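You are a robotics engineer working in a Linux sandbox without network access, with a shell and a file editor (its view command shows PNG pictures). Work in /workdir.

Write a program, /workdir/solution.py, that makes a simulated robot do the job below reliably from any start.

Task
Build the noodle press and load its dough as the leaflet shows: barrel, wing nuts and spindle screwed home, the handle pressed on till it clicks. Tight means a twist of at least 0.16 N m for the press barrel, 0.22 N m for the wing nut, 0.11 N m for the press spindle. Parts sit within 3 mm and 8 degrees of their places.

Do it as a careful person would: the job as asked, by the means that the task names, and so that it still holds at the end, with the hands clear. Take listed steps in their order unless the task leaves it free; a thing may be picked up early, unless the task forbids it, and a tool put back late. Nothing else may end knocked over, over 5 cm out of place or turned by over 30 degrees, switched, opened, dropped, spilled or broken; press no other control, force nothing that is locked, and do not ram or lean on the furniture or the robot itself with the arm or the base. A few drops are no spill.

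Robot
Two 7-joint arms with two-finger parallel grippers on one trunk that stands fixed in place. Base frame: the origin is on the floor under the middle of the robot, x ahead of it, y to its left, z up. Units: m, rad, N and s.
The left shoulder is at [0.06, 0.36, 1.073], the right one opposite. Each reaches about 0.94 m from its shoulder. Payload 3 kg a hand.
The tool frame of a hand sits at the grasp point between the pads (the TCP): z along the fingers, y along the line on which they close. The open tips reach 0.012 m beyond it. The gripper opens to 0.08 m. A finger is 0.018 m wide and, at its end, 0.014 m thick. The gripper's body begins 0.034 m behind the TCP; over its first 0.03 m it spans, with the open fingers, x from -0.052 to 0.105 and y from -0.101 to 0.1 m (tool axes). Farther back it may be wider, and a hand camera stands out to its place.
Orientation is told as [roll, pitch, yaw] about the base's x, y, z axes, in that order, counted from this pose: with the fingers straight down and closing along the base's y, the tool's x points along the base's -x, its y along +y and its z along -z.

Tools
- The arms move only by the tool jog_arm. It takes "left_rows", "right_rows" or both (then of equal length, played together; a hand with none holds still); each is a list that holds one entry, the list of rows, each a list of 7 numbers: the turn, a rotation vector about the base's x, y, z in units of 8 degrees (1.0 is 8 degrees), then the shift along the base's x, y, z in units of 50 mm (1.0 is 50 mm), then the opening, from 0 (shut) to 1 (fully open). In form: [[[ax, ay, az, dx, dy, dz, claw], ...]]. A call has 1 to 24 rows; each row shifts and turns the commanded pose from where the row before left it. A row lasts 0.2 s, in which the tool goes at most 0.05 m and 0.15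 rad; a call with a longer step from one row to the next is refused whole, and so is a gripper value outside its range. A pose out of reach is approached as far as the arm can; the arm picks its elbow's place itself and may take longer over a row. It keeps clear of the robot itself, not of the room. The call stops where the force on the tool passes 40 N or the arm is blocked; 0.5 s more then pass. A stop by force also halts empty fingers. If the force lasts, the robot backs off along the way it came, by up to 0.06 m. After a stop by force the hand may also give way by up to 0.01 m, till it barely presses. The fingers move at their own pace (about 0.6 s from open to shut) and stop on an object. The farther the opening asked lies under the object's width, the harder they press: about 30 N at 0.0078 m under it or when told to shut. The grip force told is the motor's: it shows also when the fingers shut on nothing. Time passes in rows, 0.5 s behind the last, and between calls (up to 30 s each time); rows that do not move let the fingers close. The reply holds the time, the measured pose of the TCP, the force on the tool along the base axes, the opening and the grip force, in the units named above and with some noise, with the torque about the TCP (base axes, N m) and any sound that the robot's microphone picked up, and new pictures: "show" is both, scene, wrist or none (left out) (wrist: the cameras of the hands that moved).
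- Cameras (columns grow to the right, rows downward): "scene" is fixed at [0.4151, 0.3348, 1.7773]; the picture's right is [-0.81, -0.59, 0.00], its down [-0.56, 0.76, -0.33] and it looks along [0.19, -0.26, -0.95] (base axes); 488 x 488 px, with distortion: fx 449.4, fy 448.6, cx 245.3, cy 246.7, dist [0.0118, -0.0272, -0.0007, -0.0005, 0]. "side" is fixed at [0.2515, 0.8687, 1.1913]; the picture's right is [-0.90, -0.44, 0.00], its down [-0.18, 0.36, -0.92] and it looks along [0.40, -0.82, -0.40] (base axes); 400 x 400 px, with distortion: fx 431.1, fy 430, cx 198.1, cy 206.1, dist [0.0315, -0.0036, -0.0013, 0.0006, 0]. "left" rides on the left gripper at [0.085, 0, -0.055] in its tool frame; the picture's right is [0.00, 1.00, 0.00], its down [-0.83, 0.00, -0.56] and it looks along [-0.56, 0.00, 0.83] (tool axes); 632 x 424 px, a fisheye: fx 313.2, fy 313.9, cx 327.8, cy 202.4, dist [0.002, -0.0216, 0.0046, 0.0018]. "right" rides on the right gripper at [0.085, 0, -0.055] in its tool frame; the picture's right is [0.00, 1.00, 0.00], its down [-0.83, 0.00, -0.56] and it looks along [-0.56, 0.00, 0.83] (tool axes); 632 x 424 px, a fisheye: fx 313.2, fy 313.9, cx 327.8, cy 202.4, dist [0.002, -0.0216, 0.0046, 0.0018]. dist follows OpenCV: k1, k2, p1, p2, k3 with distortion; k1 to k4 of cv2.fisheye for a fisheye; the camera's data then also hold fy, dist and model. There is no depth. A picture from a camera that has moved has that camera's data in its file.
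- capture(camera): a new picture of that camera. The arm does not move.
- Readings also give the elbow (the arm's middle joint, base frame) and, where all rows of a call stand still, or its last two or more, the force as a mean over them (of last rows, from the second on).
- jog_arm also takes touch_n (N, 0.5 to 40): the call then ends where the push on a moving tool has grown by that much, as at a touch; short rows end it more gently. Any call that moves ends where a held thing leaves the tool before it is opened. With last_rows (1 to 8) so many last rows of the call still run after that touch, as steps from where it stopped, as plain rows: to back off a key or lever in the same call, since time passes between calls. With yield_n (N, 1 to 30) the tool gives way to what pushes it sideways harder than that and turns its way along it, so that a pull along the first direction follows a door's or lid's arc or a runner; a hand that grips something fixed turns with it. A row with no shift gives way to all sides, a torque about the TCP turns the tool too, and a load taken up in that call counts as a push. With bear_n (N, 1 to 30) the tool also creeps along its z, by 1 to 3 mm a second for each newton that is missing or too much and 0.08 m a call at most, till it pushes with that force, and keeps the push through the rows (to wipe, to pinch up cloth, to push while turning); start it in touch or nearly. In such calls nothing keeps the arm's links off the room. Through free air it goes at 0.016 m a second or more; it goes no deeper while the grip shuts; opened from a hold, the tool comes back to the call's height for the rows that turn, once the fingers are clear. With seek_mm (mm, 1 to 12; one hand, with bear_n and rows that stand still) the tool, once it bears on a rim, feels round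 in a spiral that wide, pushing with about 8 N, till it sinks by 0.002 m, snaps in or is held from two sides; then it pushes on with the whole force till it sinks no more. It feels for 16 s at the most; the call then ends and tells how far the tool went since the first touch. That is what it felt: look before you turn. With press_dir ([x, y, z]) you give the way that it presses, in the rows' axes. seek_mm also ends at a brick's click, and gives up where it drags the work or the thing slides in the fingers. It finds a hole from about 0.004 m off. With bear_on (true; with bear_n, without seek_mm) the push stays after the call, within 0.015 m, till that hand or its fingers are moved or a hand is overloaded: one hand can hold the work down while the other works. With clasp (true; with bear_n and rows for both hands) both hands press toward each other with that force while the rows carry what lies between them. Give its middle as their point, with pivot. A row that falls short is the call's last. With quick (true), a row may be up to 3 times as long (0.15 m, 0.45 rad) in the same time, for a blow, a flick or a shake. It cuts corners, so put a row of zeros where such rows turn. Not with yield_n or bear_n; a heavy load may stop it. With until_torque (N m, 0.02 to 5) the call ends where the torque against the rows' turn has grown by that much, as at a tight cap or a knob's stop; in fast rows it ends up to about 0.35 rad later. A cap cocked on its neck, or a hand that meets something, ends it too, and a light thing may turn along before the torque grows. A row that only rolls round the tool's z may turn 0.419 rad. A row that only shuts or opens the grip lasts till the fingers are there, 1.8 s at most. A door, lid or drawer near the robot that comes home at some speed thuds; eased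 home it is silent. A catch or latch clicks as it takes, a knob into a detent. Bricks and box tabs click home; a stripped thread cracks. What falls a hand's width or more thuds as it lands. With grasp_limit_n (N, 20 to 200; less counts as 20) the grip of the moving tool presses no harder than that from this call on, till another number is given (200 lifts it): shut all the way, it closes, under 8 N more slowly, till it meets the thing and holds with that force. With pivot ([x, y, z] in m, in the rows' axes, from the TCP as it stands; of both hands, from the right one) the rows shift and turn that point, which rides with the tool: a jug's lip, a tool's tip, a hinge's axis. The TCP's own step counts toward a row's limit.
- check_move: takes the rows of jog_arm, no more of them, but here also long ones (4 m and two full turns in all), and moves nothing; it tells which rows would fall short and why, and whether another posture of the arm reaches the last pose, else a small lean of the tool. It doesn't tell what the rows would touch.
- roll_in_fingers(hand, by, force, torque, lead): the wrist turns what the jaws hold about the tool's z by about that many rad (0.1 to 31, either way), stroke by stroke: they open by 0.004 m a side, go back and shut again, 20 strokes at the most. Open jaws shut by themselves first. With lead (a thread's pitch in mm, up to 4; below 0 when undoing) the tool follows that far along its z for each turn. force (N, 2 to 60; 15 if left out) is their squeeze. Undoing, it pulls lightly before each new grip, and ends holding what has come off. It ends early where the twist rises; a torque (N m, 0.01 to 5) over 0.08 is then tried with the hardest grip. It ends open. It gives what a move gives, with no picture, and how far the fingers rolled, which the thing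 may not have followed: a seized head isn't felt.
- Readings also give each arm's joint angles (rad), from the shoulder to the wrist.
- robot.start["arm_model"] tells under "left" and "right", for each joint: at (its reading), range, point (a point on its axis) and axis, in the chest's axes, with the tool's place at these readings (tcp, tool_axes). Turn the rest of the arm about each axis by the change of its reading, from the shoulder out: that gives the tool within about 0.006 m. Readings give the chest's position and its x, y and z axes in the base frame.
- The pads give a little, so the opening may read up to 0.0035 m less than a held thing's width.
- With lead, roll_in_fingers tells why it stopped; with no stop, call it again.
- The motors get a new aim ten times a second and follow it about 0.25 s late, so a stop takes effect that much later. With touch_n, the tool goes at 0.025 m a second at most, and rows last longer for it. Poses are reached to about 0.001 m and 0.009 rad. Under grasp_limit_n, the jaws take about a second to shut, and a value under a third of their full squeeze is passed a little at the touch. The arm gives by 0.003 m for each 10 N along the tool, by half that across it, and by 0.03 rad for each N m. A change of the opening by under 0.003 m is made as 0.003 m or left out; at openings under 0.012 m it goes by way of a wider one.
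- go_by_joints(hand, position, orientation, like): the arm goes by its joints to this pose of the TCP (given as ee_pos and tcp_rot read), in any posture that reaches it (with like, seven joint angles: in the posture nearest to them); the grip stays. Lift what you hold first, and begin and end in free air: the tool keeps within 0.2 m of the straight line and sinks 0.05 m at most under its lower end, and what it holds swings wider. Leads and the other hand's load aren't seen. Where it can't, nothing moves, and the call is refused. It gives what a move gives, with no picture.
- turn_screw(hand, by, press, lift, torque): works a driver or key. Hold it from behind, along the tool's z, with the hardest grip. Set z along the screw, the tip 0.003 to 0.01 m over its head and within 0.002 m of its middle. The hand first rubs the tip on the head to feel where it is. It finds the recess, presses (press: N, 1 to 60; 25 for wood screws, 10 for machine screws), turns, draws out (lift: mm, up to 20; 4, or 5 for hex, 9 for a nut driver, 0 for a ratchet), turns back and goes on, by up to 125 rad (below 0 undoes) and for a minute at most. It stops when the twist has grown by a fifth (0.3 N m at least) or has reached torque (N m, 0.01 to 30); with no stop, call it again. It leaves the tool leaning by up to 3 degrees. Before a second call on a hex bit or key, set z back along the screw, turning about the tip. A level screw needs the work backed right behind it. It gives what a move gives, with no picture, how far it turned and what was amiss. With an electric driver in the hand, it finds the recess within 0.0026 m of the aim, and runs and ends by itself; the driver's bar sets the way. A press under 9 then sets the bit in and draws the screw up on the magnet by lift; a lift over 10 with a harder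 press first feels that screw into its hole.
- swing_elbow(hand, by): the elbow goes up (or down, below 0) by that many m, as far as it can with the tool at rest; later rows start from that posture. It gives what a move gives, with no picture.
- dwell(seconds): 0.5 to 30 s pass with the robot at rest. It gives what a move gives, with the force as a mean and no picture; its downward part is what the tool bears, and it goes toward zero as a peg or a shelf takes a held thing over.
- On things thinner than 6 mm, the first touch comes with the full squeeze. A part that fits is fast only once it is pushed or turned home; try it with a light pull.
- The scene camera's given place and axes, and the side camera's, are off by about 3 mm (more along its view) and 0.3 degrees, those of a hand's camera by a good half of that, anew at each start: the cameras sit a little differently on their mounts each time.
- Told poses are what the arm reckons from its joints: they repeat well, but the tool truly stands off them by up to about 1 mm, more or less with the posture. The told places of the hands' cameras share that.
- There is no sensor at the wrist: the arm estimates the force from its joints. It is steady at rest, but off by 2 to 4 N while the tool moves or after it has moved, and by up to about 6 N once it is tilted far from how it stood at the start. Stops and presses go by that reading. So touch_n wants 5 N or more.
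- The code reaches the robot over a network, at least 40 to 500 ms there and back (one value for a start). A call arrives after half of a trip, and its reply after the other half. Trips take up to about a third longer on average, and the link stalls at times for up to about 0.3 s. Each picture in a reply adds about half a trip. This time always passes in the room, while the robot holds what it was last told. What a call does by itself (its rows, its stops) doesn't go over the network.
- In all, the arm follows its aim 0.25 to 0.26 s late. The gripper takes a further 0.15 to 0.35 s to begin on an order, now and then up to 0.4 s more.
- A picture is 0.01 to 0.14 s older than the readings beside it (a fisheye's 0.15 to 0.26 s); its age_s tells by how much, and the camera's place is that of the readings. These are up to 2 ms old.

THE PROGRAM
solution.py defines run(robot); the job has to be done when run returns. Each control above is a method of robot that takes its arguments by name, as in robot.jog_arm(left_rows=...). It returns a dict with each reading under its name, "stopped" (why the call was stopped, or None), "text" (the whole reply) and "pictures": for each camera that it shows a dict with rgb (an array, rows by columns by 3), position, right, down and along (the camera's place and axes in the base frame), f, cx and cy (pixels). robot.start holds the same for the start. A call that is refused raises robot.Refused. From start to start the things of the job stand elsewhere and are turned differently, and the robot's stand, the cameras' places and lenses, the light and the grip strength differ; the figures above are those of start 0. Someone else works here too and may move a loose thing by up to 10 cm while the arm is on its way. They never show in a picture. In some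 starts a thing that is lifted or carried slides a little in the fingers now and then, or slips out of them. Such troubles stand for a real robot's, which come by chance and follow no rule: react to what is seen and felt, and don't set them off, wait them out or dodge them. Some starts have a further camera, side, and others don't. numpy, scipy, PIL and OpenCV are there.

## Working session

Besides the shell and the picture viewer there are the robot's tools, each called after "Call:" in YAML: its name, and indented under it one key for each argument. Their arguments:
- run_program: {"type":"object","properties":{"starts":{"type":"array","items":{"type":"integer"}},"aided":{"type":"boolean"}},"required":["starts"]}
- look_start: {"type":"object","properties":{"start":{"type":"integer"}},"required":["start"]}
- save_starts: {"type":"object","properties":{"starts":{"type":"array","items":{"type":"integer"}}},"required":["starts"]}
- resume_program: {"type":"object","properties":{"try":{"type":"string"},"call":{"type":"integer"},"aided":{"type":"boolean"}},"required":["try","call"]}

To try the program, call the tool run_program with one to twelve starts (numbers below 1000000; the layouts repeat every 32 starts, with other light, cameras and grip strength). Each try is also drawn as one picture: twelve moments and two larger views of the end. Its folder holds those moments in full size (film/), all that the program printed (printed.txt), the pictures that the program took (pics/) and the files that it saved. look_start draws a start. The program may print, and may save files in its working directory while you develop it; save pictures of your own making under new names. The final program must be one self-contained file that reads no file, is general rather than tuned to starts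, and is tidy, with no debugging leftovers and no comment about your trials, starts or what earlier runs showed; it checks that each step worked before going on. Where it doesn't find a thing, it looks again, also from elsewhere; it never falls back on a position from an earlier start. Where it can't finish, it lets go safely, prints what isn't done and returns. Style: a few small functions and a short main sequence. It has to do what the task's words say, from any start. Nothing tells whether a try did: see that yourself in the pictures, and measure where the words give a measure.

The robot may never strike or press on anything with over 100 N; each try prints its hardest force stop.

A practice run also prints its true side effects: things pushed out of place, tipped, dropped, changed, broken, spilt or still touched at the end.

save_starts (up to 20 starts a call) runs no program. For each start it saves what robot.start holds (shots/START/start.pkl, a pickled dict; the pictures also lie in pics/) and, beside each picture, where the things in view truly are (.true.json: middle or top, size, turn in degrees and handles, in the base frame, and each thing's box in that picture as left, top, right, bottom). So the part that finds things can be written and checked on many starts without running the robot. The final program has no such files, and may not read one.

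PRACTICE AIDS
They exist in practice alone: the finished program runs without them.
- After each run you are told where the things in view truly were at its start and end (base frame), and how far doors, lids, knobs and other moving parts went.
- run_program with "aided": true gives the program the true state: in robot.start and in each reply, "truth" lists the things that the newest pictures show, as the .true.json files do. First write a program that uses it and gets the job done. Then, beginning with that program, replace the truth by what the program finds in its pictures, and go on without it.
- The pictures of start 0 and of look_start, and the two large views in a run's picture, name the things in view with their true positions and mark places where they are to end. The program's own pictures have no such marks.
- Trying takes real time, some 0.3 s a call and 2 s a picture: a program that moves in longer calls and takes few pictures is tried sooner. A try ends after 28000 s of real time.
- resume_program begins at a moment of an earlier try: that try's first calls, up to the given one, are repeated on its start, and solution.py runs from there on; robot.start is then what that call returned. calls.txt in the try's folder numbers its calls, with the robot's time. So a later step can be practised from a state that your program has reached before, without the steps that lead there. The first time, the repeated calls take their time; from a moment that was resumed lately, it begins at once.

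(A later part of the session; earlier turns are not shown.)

```bash
cd /workdir; cat src/6_job.py; cat dev/spy.py dev/build.py
```

```text
# ---------------------------------------------------------------- the job

# Where the hands look from, as x, y of the left hand, y of the right one, and yaw; a second round if need be.
SURVEYS = ([(x, 0.3, -0.22, 0) for x in (0.7, 0.55, 0.4)], [(x, 0.4, -0.16, -80 * DEG) for x in (0.8, 0.62, 0.44)])
SEEN = 0.3


class Job:
    def __init__(self, robot):
        self.robot, self.arms = robot, (Arm(robot, 'left'), Arm(robot, 'right'))
        self.parts, self.stand, self.table, self.steps = [], None, None, list(STEPS)

    def things(self, *without):
        return [(part.shape, part.pose) for part in self.parts if part not in without]

    def loose(self, kind):
        return [part for part in self.parts if part.kind == kind and not part.mounted]

    def arm_for(self, part):
        return min(self.arms, key=lambda arm: arm.stretch(tool(part.pose[:3, 3])))

    def seat(self, arm, step, height):
        return arm.offset @ self.stand.pose @ pose((step.x, 0, height))

    def move_stand(self, T):
        change = T @ inv(self.stand.pose)
        for part in self.parts:
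            if part.mounted:
                part.pose = change @ part.pose

    def cruise(self, arm, goal):
        """Up, across above everything, and down to the goal."""
        top = max([TABLE + POST_TOP] + [apply(T, skeleton(shape))[:, 2].max() for shape, T in self.things(arm.part)])
        below = apply(arm.hold, skeleton(arm.part.shape))[:, 2].max() if arm.part else 0
        height = top + 0.035 + max(0.04, below)
        if apart(arm.now, goal) > 0.015 or norm((arm.now - goal)[:3, :3]) > 0.3:
            if arm.now[2, 3] < height - 0.005:
                arm.move(arm.drawn_in(no_lower(arm.now, height)), 0.03)
            arm.travel(arm.drawn_in(no_lower(goal, height)))
        if norm((arm.now - goal)[:3, 3]) > 0.002:
            arm.move(goal, 0.02, rest=2)

    def park(self, *arms):
        for arm in arms:
            if apart(arm.now, arm.home) > 0.13 or arm.now[2, 3] < 1.0:
                self.cruise(arm, arm.home)

    def use(self, arm):
        self.park(*[other for other in self.arms if other is not arm])

    # ------------------------------------------------------------ finding

    def survey(self, with_stand=False):
        """Finds all loose parts anew, and the stand if asked."""
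        self.parts = [part for part in self.parts if part.mounted]
        missing, views = ['stand'] * with_stand + [step.kind for step in self.steps], []
        for arm in self.arms:
            arm.grip(0.08)
        for stations in SURVEYS:
            self.park(*self.arms)
            plans = [Plan([self.view_from(arm, tool((x, ys[i], 1.06), yaw)) for x, *ys, yaw in stations])
                     for i, arm in enumerate(self.arms)]
            views += plans[0].views + plans[1].views
            for part in recognise(missing, plans, [] if 'stand' in missing else self.things()):
                missing.remove(part.kind)
                if part.kind == 'stand' and self.stand:
                    self.move_stand(part.pose @ upright((0, 0, 0), np.pi * ((part.pose.T @ self.stand.pose)[0, 0] < 0)))
                else:
                    self.stand = part if part.kind == 'stand' else self.stand
                    self.parts.append(part)
            if not missing:
                break
        if 'stand' in missing:
            raise Trouble('the stand was not found')
        self.table = Table(views, self.stand.pose)

    def view_from(self, arm, T):
        self.cruise(arm, arm.drawn_in(T))
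        return arm.look()

    def calibrate(self, arm):
        """Finds how the camera sits on its mount, and where this arm has the stand, from four sides."""
        self.use(arm)
        stand, views = self.stand.pose, []
        for yaw, z in ((60, 1.02), (0, 0.99), (-60, 1.02), (-115, 0.99)):
            views.append(self.view_from(arm, tool((*stand[:2, 3], z), arm.side * yaw * DEG) @ pose((0.06, 0, 0))))

        def place(x):
            for view in views:
                view.remount(x[6:])
            return stand @ nudge(x[:6])

        slack = [0.01, 0.01, 0.0003, 0, 0, 0.05] + [0.002] * 3 + [0.004] * 3
        x, score = adjust(self.stand.shape, views, place, slack, self.things(self.stand), start=8)
        if score < SEEN:
            raise Retry('the stand is not where it was seen')
        arm.mount = x[6:]
        if arm is self.arms[0]:
            self.move_stand(place(x))
        arm.offset = place(x) @ inv(self.stand.pose)

    # ------------------------------------------------------------ making room

    def overreach(self, stand):
        """By how much the hardest step would overstretch its arm with the stand there."""
        return max(arm.stretch(tool(apply(stand, [step.x, 0, step.entry + GRIPS[step.kind].tip + 0.03]))) - 0.705
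                   for step in self.steps for arm in map(self.arm_for, self.loose(step.kind)))

    def choose_stand_place(self, lifted):
        room, base = self.table.room([self.stand, *lifted]), skeleton(self.stand.shape[:1])
        shifts = product(np.arange(-0.24, 0.03, 0.01), np.arange(-0.14, 0.15, 0.01), [0])

        def extra(T):
            free = room(apply(T, base))
            return np.inf if free < 0.01 or self.overreach(T) > -0.003 else 4 * max(0, 0.022 - free)

        return cheapest([(norm(shift), pose(shift) @ self.stand.pose) for shift in shifts], extra)[1]

    def bring_stand_near(self):
        """Sees to it that the arms reach all of the press, clearing plates out of the way."""
        if self.overreach(self.stand.pose) <= 0:
            return
        goal = self.choose_stand_place([])
        if goal is None:
            plates = [part for kind in PLATES for part in self.loose(kind)]
            goal = self.choose_stand_place(plates)
            if goal is None or not plates:
                raise Trouble('there is no room for the stand within reach')
            plate = min(plates, key=lambda part: gap(part.shape, part.pose, [(self.stand.shape, goal)]))
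            self.pick(self.arm_for(plate), plate)
            self.lay_down(self.arm_for(plate), goal)
        else:
            self.carry_stand((goal - self.stand.pose)[:3, 3])
        raise Retry('things were rearranged')

    def post_grip(self, arm):
        """The hand on the nearer post, leaning away from the other one."""
        stand = self.stand.pose
        out = stand[:3, 0] * np.sign(stand[1, 0]) * arm.side
        leans = [tool(stand[:3, 3] + POST * out + 0.162 * UP, np.arctan2(-out[1], -out[0]), -lean * DEG)
                 for lean in (22, 26, 30, 34)]
        return next((T for T in leans if arm.stretch(raised(T, 0.04)) < 0.705), leans[-1]), out

    def both(self, shift, count):
        rows = {f'{arm.name}_rows': [arm.rows(shift, count=count) + arm.rows()] for arm in self.arms}
        self.arms[0].reply = self.arms[1].reply = self.robot.jog_arm(**rows)
        return not self.arms[0].reply['stopped'] and all(0.003 < arm.width < 0.012 for arm in self.arms)

    def carry_stand(self, shift):
        """Carries the stand by its two posts, just over the table."""
        views = []
        for arm in self.arms:
            grip, out = self.post_grip(arm)
            arm.grip(0.04)
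            views.append(self.view_from(arm, pose(0.07 * out + 0.05 * UP) @ grip))
        T, score = refine('stand', self.stand.pose, views, self.things(self.stand), start=8)
        if score < SEEN / 2:
            raise Retry('the stand is not where it was seen')
        self.move_stand(T)
        for arm in self.arms:
            grip = self.post_grip(arm)[0]
            arm.settle(raised(grip, 0.045))
            arm.feel(grip, 0.004)
            arm.opening = 0
        if self.both((0, 0, 0), 8):
            if self.both(0.018 * UP, 6):
                self.both(shift, 22)
            self.both(-0.018 * UP, 12)
        for arm in self.arms:
            arm.opening = 0.04
        self.both((0, 0, 0), 5)
        self.both(0.05 * UP, 5)
        for arm in self.arms:
            arm.move(arm.drawn_in(pose(0.07 * self.post_grip(arm)[1]) @ arm.now), 0.02)
        self.move_stand(pose(shift) @ self.stand.pose)

    # ------------------------------------------------------------ taking and laying down

    def pick(self, arm, part, seat=None):
        """Takes a part after two close looks at it."""
        self.use(arm)
        arm.grip(GRIPS[part.kind].opening)
        views = []
        for height in (0.09, 0.035):
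            grip = choose_grip(arm, part, self.things(part), seat)
            if grip is None:
                raise Retry(f'there is no free grip on the {part.kind}')
            views.append(self.view_from(arm, raised(part.pose @ grip, height)))
            self.locate(part, views)
        goal = part.pose @ grip
        arm.settle(raised(goal, 0.018))
        arm.feel(raised(arm.now, goal[2, 3] - arm.now[2, 3]))
        arm.part = part
        if arm.now[2, 3] > goal[2, 3] + 0.005 or not self.close(arm):
            self.release(arm)
            raise Retry(f'the {part.kind} was missed')
        arm.hold = inv(arm.now) @ part.pose
        arm.hold[1, 3] -= apply(arm.hold, [0, 0, GRIPS[part.kind].tip + 0.005])[1] + GRIPS[part.kind].aside
        arm.move(raised(arm.now, 0.045), 0.008)
        self.check_hold(arm)

    def locate(self, part, views):
        others = self.things(part)
        T, score = refine(part.kind, part.pose, views, others, start=6)
        if len(views) == 1:
            T, score = refine_turned(part.kind, T, views, others)
        elif part.kind not in PLATES and T[2, 3] < TABLE + 0.02:
            T, score = refine_level(part.kind, T, views, others)
        if score < SEEN:
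            raise Retry(f'the {part.kind} is not where it was seen')
        part.pose = T

    def close(self, arm):
        """Shuts the grip; on dough only as far as it takes to hold it."""
        for opening in ((0.04, 0.037, 0.034, 0.031) if arm.part.kind == 'dough' else (0,)):
            arm.grip(opening)
            arm.wait(8 if opening else 3)
            if arm.holds():
                return True
        return False

    def check_hold(self, arm):
        if not arm.holds():
            kind = arm.part.kind
            self.release(arm, 0)
            raise Retry(f'the {kind} left the fingers')

    def release(self, arm, rise=0.05):
        arm.grip(max(arm.opening, GRIPS[arm.part.kind].opening))
        arm.wait(2)
        arm.part = None
        arm.move(raised(arm.now, rise), 0.015, rest=2)

    def lay_down(self, arm, stand):
        """Lays the held part on the bare table, clear of the stand's place."""
        part = arm.part
        spot = choose_spot(arm, self.table.room(), stand, self.things(part))
        if spot is None:
            raise Trouble(f'there is no room to lay the {part.kind} down')
        self.cruise(arm, raised(spot[0], 0.04))
        self.check_hold(arm)
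        arm.feel(raised(spot[0], -0.008))
        part.pose = spot[1]
        self.release(arm)

    # ------------------------------------------------------------ building

    def measure_hold(self, arm, view):
        """Finds how the part really sits in the fingers."""
        part = arm.part
        slack = (0.003, 0.0007, 0.002, 0.02, 0.06, 0.05)
        T, score = fit(part.shape, arm.now @ arm.hold, [view], slack, start=6, about=arm.now)
        if score > SEEN:
            arm.hold = inv(arm.now) @ T

    def measure_stand(self, arm, view):
        """Follows the stand if it has shifted."""
        known = arm.offset @ self.stand.pose
        others = self.things(self.stand, arm.part) + [(arm.part.shape, arm.now @ arm.hold)]
        T, score = refine('stand', known, [view], others)
        shift = norm(apply(T - known, [[-POST, 0, 0], [POST, 0, 0]]), axis=1).max()
        if score > SEEN and shift > 0.0015:
            self.move_stand(inv(arm.offset) @ T)

    def aim(self, arm, step):
        """How the held part is to be turned on its seat."""
        part = arm.part
        at = choose_seat(arm, part, arm.hold, self.seat(arm, step, step.stop), self.things(part))[1]
        if at is None:
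            self.lay_down(arm, self.stand.pose)
            raise Retry(f'the {part.kind} needs another grip')
        return inv(self.seat(arm, step, step.stop)) @ at

    def insert(self, arm, step):
        """Brings the held part over its place and lowers it home."""
        turned = self.aim(arm, step)

        def goal(height):
            return self.seat(arm, step, height) @ turned @ inv(arm.hold)

        self.cruise(arm, arm.drawn_in(goal(max(step.entry, POST_TOP - GRIPS[step.kind].tip) + 0.02)))
        for _ in range(3):
            arm.move(goal(step.entry + 0.016), 0.01, rest=2)
            self.check_hold(arm)
            view = arm.look()
            self.measure_hold(arm, view)
            self.measure_stand(arm, view)
            arm.settle(goal(step.entry + 0.005), arm.hold[:3, 3])
            if self.lower(arm, goal(step.stop)[2, 3]):
                arm.part.pose = self.stand.pose @ pose((step.x, 0, step.seat)) @ turned
                return
            arm.move(raised(arm.now, goal(step.entry + 0.016)[2, 3] - arm.now[2, 3]), 0.005)
        self.lay_down(arm, self.stand.pose)
        raise Retry(f'the {step.kind} does not go into its place')

    def lower(self, arm, z):
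        """Lowers the hand to z, feeling for the way in where the part catches."""
        soft = arm.part.kind == 'dough'
        for _ in range(3):
            arm.feel(raised(arm.now, z - arm.now[2, 3] - (0 if soft else 0.003)))
            if arm.now[2, 3] < z + 0.003:
                return True
            if soft or not arm.holds():
                break
            arm.jog(arm.rows() * 4, bear_n=8, seek_mm=3, press_dir=[0, 0, -1])
        return False

    def screw(self, arm, step):
        """Turns the part in strokes till the twist has risen or the pads have slid on it for a turn."""
        thread, seat = THREADS[step.kind], self.seat(arm, step, step.seat)
        start, full, turned = stroke_start(arm, step.kind, seat), 2 * np.pi * thread.turns, 0
        low = seat[2, 3] + GRIPS[step.kind].tip + 0.012
        high = arm.now[2, 3]

        def spot():
            return np.r_[seat[:2, 3], max(low, high - thread.pitch * turned / (2 * np.pi))]

        while turned < full + 2 * np.pi:
            left = (tool_angles(arm.now)[2] - start + thread.stroke + 0.5) % (2 * np.pi) - 0.5
            if left < 0.1:
                arm.grip(thread.opening)
                arm.jog(arm.rows(spin=UP * (thread.stroke - left), count=int(thread.stroke / 0.38) + 1))
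                arm.move(tool(spot(), start))
                arm.grip(0)
                self.check_hold(arm)
                continue
            before, careful = tool_angles(arm.now)[2], turned + left > full - 2.5
            turned += left
            rows = arm.rows(spot() - arm.now[:3, 3], -UP * left, int(left / (0.07 if careful else 0.14)) + 1)
            ran = arm.jog(rows, until_torque=0.45 if careful else 0.55)
            turned += wrap(before - tool_angles(arm.now)[2] - left)
            if careful or not ran:
                arm.wait(4)
                if arm.read('wrist_torque')[2] > thread.twist + 0.22 and turned > full - 2 * np.pi:
                    break
        arm.part.pose = upright(arm.part.pose[:3, 3], tool_angles(arm.now)[2])

    def press_on(self, arm):
        """Presses the handle down till it clicks, with the shut fingertips if the grip is not enough."""
        arm.jog(arm.rows() * 8, bear_n=12)
        if 'snap' in arm.heard:
            return
        part = arm.part
        self.release(arm, 0.025)
        arm.grip(0)
        arm.part = part
        for force in (15, 22, 30):
            arm.jog(arm.rows() * 15, bear_n=force)
            if 'snap' in arm.heard:
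                return
        raise Trouble('the handle does not click')

    def inspect(self, arm, part, step):
        """Checks by eye that the part is on its seat."""
        play = 0.002 if step.kind in ('bowl', 'disc', 'dough', 'piston') else 0.0003
        slack = (play, play, 0.003, 0, 0, 0.2 * (step.kind in WINGED))
        T, score = fit(part.shape, arm.offset @ part.pose, [arm.look()], slack, self.things(part))
        part.mounted = True

    def do(self, step):
        parts = self.loose(step.kind)
        if not parts:
            raise Retry(f'no {step.kind} is to be seen')
        part, arm = parts[0], self.arm_for(parts[0])
        self.pick(arm, part, self.seat(arm, step, step.stop))
        arm.heard = ''
        self.insert(arm, step)
        if step.kind in THREADS:
            self.screw(arm, step)
        if step.kind == 'handle':
            self.press_on(arm)
        self.release(arm, max(0.045, TABLE + POST_TOP + 0.035 - arm.now[2, 3]))
        self.inspect(arm, part, step)
        self.steps.remove(step)

    def prepare(self):
        self.bring_stand_near()
        for arm in self.arms:
            self.calibrate(arm)
        self.survey()

    def persist(self, action, *arguments, with_stand=False):
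        """Carries out an action, looking at everything anew before each further try."""
        for _ in range(5):
            try:
                return action(*arguments)
            except Retry as reason:
                print(f'Looking again: {reason}.')
                last = reason
                self.survey(with_stand)
        raise Trouble(last)

    def finish(self):
        """Lays down what is still held and takes the hands away."""
        for arm in self.arms:
            if arm.part:
                self.release(arm)
            self.park(arm)


def run(robot):
    job = Job(robot)
    try:
        job.survey(with_stand=True)
        job.persist(job.prepare, with_stand=True)
        for step in STEPS:
            job.persist(job.do, step)
        print('The press is built and loaded.')
    except (Trouble, robot.Refused) as reason:
        print(f'Stopped: {reason}. Not done: ' + ', '.join(step.name for step in job.steps) + '.')
    job.finish()
"""Development logging around main.py: writes log.txt and fits.pkl in the run's folder."""
import sys,time,pickle,traceback
sys.path.insert(0,'/workdir/dev')
import main as M, numpy as np
from main import *
LOG=open('log.txt','w'); FITS=[]; CALLS=[]; N=[0,0.]
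def log(*a): print('#%d %.0fs'%tuple(N),*a,file=LOG,flush=True)
def mm(v): return np.round(np.asarray(v)*1000,1).tolist()
def fmt(T): return '%s%s'%(mm(T[:3,3]),np.round(Rotation.from_matrix(T[:3,:3]).as_euler('xyz',degrees=True),1).tolist())
def who(d=2): return sys._getframe(d).f_code.co_name
def chain():
    f=sys._getframe(2); out=[]
    while f: out.append(f.f_code.co_name); f=f.f_back
    return [o for o in out if o not in ('jog','move','feel','call','w','wait','<listcomp>')][:1]
class Spy:
    def __init__(s,robot): s.r=robot; s.start=robot.start; s.Refused=robot.Refused
    def __getattr__(s,f):
        def call(**k):
            r=getattr(s.r,f)(**k); N[0]+=1; N[1]=r.get('time',N[1])
            if f=='capture': r['pictures'][k['camera']]['n']=N[0]
            CALLS.append((N[0],f,chain(),k,{a:b for a,b in r.items() if a not in('pictures','text')}))
            h='left' if 'left_rows' in k or k.get('hand')=='left' else 'right'
            if f!='capture' and (r['stopped'] or r.get('heard') or 'bear_n' in k):
                log('   ',chain()[0],h,mm(r[h+'_ee_pos']),'F',list(r[h+'_force']),'Tz',r[h+'_wrist_torque'][2],'w',r[h+'_gripper_width'],'g',r[h+'_grip_force'],str(r['stopped']).replace('the force on the tool changed by as much as was asked','TOUCH').split('; the commanded')[0][-150:],r.get('heard',''))
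            return r
        return call
_fit=M.fit
def fit(shape,T,views,slack,others=(),start=3,about=None):
    R,sc=_fit(shape,T,views,slack,others,start,about)
    f=sys._getframe(1); names=[]
    while f: names.append(f.f_code.co_name); f=f.f_back
    if 'sightings' not in names:
        kind=[k for k in SHAPES if SHAPES[k]==shape]; tag=[n for n in names if n not in('refine','<genexpr>','<listcomp>','w')][0]
        FITS.append(dict(tag=tag,kind=kind[0] if kind else None,shape=shape,T0=T,T=R,score=sc,slack=slack,others=list(others),start=start,about=about,views=[(v.picture.get('n'),{k:x for k,x in v.picture.items() if k!='rgb'},v.hand,v.pose) for v in views]))
        if tag in('measure_hold','measure_stand','inspect','carry_stand'):
            F=T if about is None else about; log('   ',tag,kind,'%.2f'%sc,'d',fmt(inv(F)@R@inv(T)@F))
    return R,sc
M.fit=fit
def wrapm(name,before=None,after=None):
    f=getattr(M.Job,name)
    def w(self,*a,**k):
        if before: log(name,before(self,*a,**k))
        try: r=f(self,*a,**k)
        except (M.Retry,M.Trouble) as e:
            if not hasattr(e,'told'): e.told=1; log('!!',name,e)
            raise
        if after: log('   ',name,after(self,r,*a,**k))
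        return r
    setattr(M.Job,name,w)
def rel(j,a): return fmt(inv(a.offset@j.stand.pose)@a.now@a.hold)
wrapm('survey',after=lambda j,r,*a,**k:' '.join('%s%s'%(p.kind[:4],np.round(p.pose[:3,3]*1000).astype(int).tolist()) for p in j.parts if not p.mounted or p is j.stand).replace(', ',','))
wrapm('calibrate',after=lambda j,r,a:'%s mount %s stand %s'%(a.name,mm(a.mount),fmt(a.offset@j.stand.pose)))
wrapm('carry_stand',before=lambda j,s:mm(s))
wrapm('do',before=lambda j,s:s.name)
wrapm('locate',after=lambda j,r,p,v:'%s %s %.2f'%(p.kind,fmt(p.pose),max(f['score'] for f in FITS[-3:] if f['T'] is p.pose) if any(f['T'] is p.pose for f in FITS[-3:]) else max(f['score'] for f in FITS[-9:])))
wrapm('close',after=lambda j,r,a:'%s w %.4f g %.1f open %.3f z %.1f'%(r,a.width,a.read('grip_force'),a.opening,a.now[2,3]*1000))
wrapm('lower',after=lambda j,r,a,z:'%s %s F %s'%(r,rel(j,a),a.read('force').tolist()))
wrapm('lay_down',before=lambda j,a,s:a.part.kind)
wrapm('screw',after=lambda j,r,a,s:'z %.1f Tz %.2f'%(a.now[2,3]*1000,a.read('wrist_torque')[2]))
def go(robot,fn=None):
    t=time.time()
    try: (fn or M.run)(Spy(robot))
    except Exception: log(traceback.format_exc()); print(traceback.format_exc()[-600:])
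    finally:
        log('END real %.0fs'%(time.time()-t)); pickle.dump(FITS,open('fits.pkl','wb')); pickle.dump(CALLS,open('calls.pkl','wb'))
import glob
open('/workdir/dev/main.py','w').write(''.join(open(f).read() for f in sorted(glob.glob('/workdir/src/*.py'))).rstrip('\n')+'\n')
```

```bash
cd /workdir; ls -la --time-style=full-iso runs/025_start0 runs/025_start1 | head -50; ls -la --time-style=full-iso runs/025_start1/pics | awk '{print $7,$9}' | grep png | head -150; head -20 runs/025_start1/calls.txt
```

```text
runs/025_start0:
total 2520
drwxr-xr-x  4 agent agent    4096 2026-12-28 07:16:48.135301498 +0000 .
drwxr-xr-x 38 agent agent    4096 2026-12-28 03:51:06.535855745 +0000 ..
-rw-r--r--  1 agent agent 1035205 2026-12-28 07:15:12.383305798 +0000 calls.pkl
-rw-r--r--  1 agent agent   19120 1970-01-01 00:00:00.000000000 +0000 calls.txt
drwxr-xr-x  2 agent agent    4096 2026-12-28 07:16:48.035301502 +0000 film
-rw-r--r--  1 agent agent 1298634 1970-01-01 00:00:00.000000000 +0000 film.png
-rw-r--r--  1 agent agent  144708 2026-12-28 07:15:12.375305798 +0000 fits.pkl
-rw-r--r--  1 agent agent   36577 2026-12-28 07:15:12.367305798 +0000 log.txt
drwxr-xr-x  2 agent agent   12288 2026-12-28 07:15:02.878556698 +0000 pics
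-rw-r--r--  1 agent agent     577 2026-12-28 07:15:12.367305798 +0000 printed.txt
-rw-r--r--  1 agent agent      87 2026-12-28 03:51:06.543075374 +0000 solution.py

runs/025_start1:
total 2228
drwxr-xr-x  4 agent agent    4096 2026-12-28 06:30:44.503425609 +0000 .
drwxr-xr-x 38 agent agent    4096 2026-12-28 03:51:06.535855745 +0000 ..
-rw-r--r--  1 agent agent  776839 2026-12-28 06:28:36.419431361 +0000 calls.pkl
-rw-r--r--  1 agent agent   14523 1970-01-01 00:00:00.000000000 +0000 calls.txt
drwxr-xr-x  2 agent agent    4096 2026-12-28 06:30:44.435425612 +0000 film
-rw-r--r--  1 agent agent 1295723 1970-01-01 00:00:00.000000000 +0000 film.png
-rw-r--r--  1 agent agent  120651 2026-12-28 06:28:36.407431362 +0000 fits.pkl
-rw-r--r--  1 agent agent   26541 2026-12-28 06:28:36.399431362 +0000 log.txt
drwxr-xr-x  2 agent agent   12288 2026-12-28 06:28:25.557678409 +0000 pics
-rw-r--r--  1 agent agent     493 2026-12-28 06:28:36.399431362 +0000 printed.txt
-rw-r--r--  1 agent agent      87 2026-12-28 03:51:06.255507593 +0000 solution.py
00:00:00.000000000 000_left.png
00:00:00.000000000 000_right.png
00:00:00.000000000 000_scene.png
00:00:00.000000000 000_side.png
00:00:00.000000000 008_left.png
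00:00:00.000000000 011_left.png
00:00:00.000000000 013_left.png
00:00:00.000000000 016_right.png
00:00:00.000000000 018_right.png
00:00:00.000000000 020_right.png
00:00:00.000000000 023_left.png
00:00:00.000000000 026_left.png
00:00:00.000000000 030_left.png
00:00:00.000000000 034_left.png
00:00:00.000000000 039_right.png
00:00:00.000000000 043_right.png
00:00:00.000000000 047_right.png
00:00:00.000000000 050_right.png
00:00:00.000000000 058_left.png
00:00:00.000000000 061_left.png
00:00:00.000000000 063_left.png
00:00:00.000000000 066_right.png
00:00:00.000000000 068_right.png
00:00:00.000000000 070_right.png
00:00:00.000000000 075_left.png
00:00:00.000000000 078_left.png
00:00:00.000000000 094_left.png
00:00:00.000000000 104_left.png
00:00:00.000000000 110_left.png
00:00:00.000000000 112_left.png
00:00:00.000000000 127_left.png
00:00:00.000000000 141_left.png
00:00:00.000000000 147_left.png
00:00:00.000000000 149_left.png
00:00:00.000000000 160_left.png
00:00:00.000000000 167_left.png
00:00:00.000000000 173_left.png
00:00:00.000000000 175_left.png
00:00:00.000000000 189_left.png
00:00:00.000000000 362_left.png
00:00:00.000000000 368_right.png
00:00:00.000000000 370_right.png
00:00:00.000000000 381_right.png
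00:00:00.000000000 388_right.png
00:00:00.000000000 393_right.png
00:00:00.000000000 396_right.png
00:00:00.000000000 409_right.png
00:00:00.000000000 419_right.png
00:00:00.000000000 424_right.png
00:00:00.000000000 426_right.png
00:00:00.000000000 440_right.png
00:00:00.000000000 451_right.png
00:00:00.000000000 465_right.png
00:00:00.000000000 492_left.png
00:00:00.000000000 494_left.png
00:00:00.000000000 496_left.png
00:00:00.000000000 498_right.png
00:00:00.000000000 500_right.png
00:00:00.000000000 502_right.png
00:00:00.000000000 506_right.png
00:00:00.000000000 508_right.png
00:00:00.000000000 521_right.png
00:00:00.000000000 535_right.png
00:00:00.000000000 549_right.png
00:00:00.000000000 574_left.png
00:00:00.000000000 576_left.png
00:00:00.000000000 578_left.png
00:00:00.000000000 580_right.png
00:00:00.000000000 582_right.png
00:00:00.000000000 584_right.png
00:00:00.000000000 588_left.png
00:00:00.000000000 590_left.png
00:00:00.000000000 604_left.png
00:00:00.000000000 615_left.png
00:00:00.000000000 629_left.png
00:00:00.000000000 654_left.png
00:00:00.000000000 656_left.png
00:00:00.000000000 658_left.png
00:00:00.000000000 660_right.png
00:00:00.000000000 662_right.png
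00:00:00.000000000 664_right.png
00:00:00.000000000 668_right.png
00:00:00.000000000 674_left.png
00:00:00.000000000 676_left.png
00:00:00.000000000 678_left.png
00:00:00.000000000 680_right.png
00:00:00.000000000 682_right.png
00:00:00.000000000 684_right.png
00:00:00.000000000 689_right.png
00:00:00.000000000 691_right.png
00:00:00.000000000 704_right.png
00:00:00.000000000 716_right.png
00:00:00.000000000 729_right.png
00:00:00.000000000 754_left.png
00:00:00.000000000 756_left.png
00:00:00.000000000 758_left.png
00:00:00.000000000 760_right.png
00:00:00.000000000 762_right.png
00:00:00.000000000 764_right.png
1 0.9 s jog_arm
2 1.9 s jog_arm
3 4.5 s go_by_joints
4 5.7 s jog_arm
5 7.1 s go_by_joints
6 10.4 s go_by_joints
7 10.8 s capture
8 13.0 s go_by_joints
9 13.3 s capture
10 15.4 s go_by_joints
11 15.7 s capture
12 18.5 s go_by_joints
13 18.8 s capture
14 20.9 s go_by_joints
15 21.1 s capture
16 23.0 s go_by_joints
17 23.3 s capture
18 42.8 s go_by_joints
19 43.1 s capture
20 45.7 s go_by_joints
```

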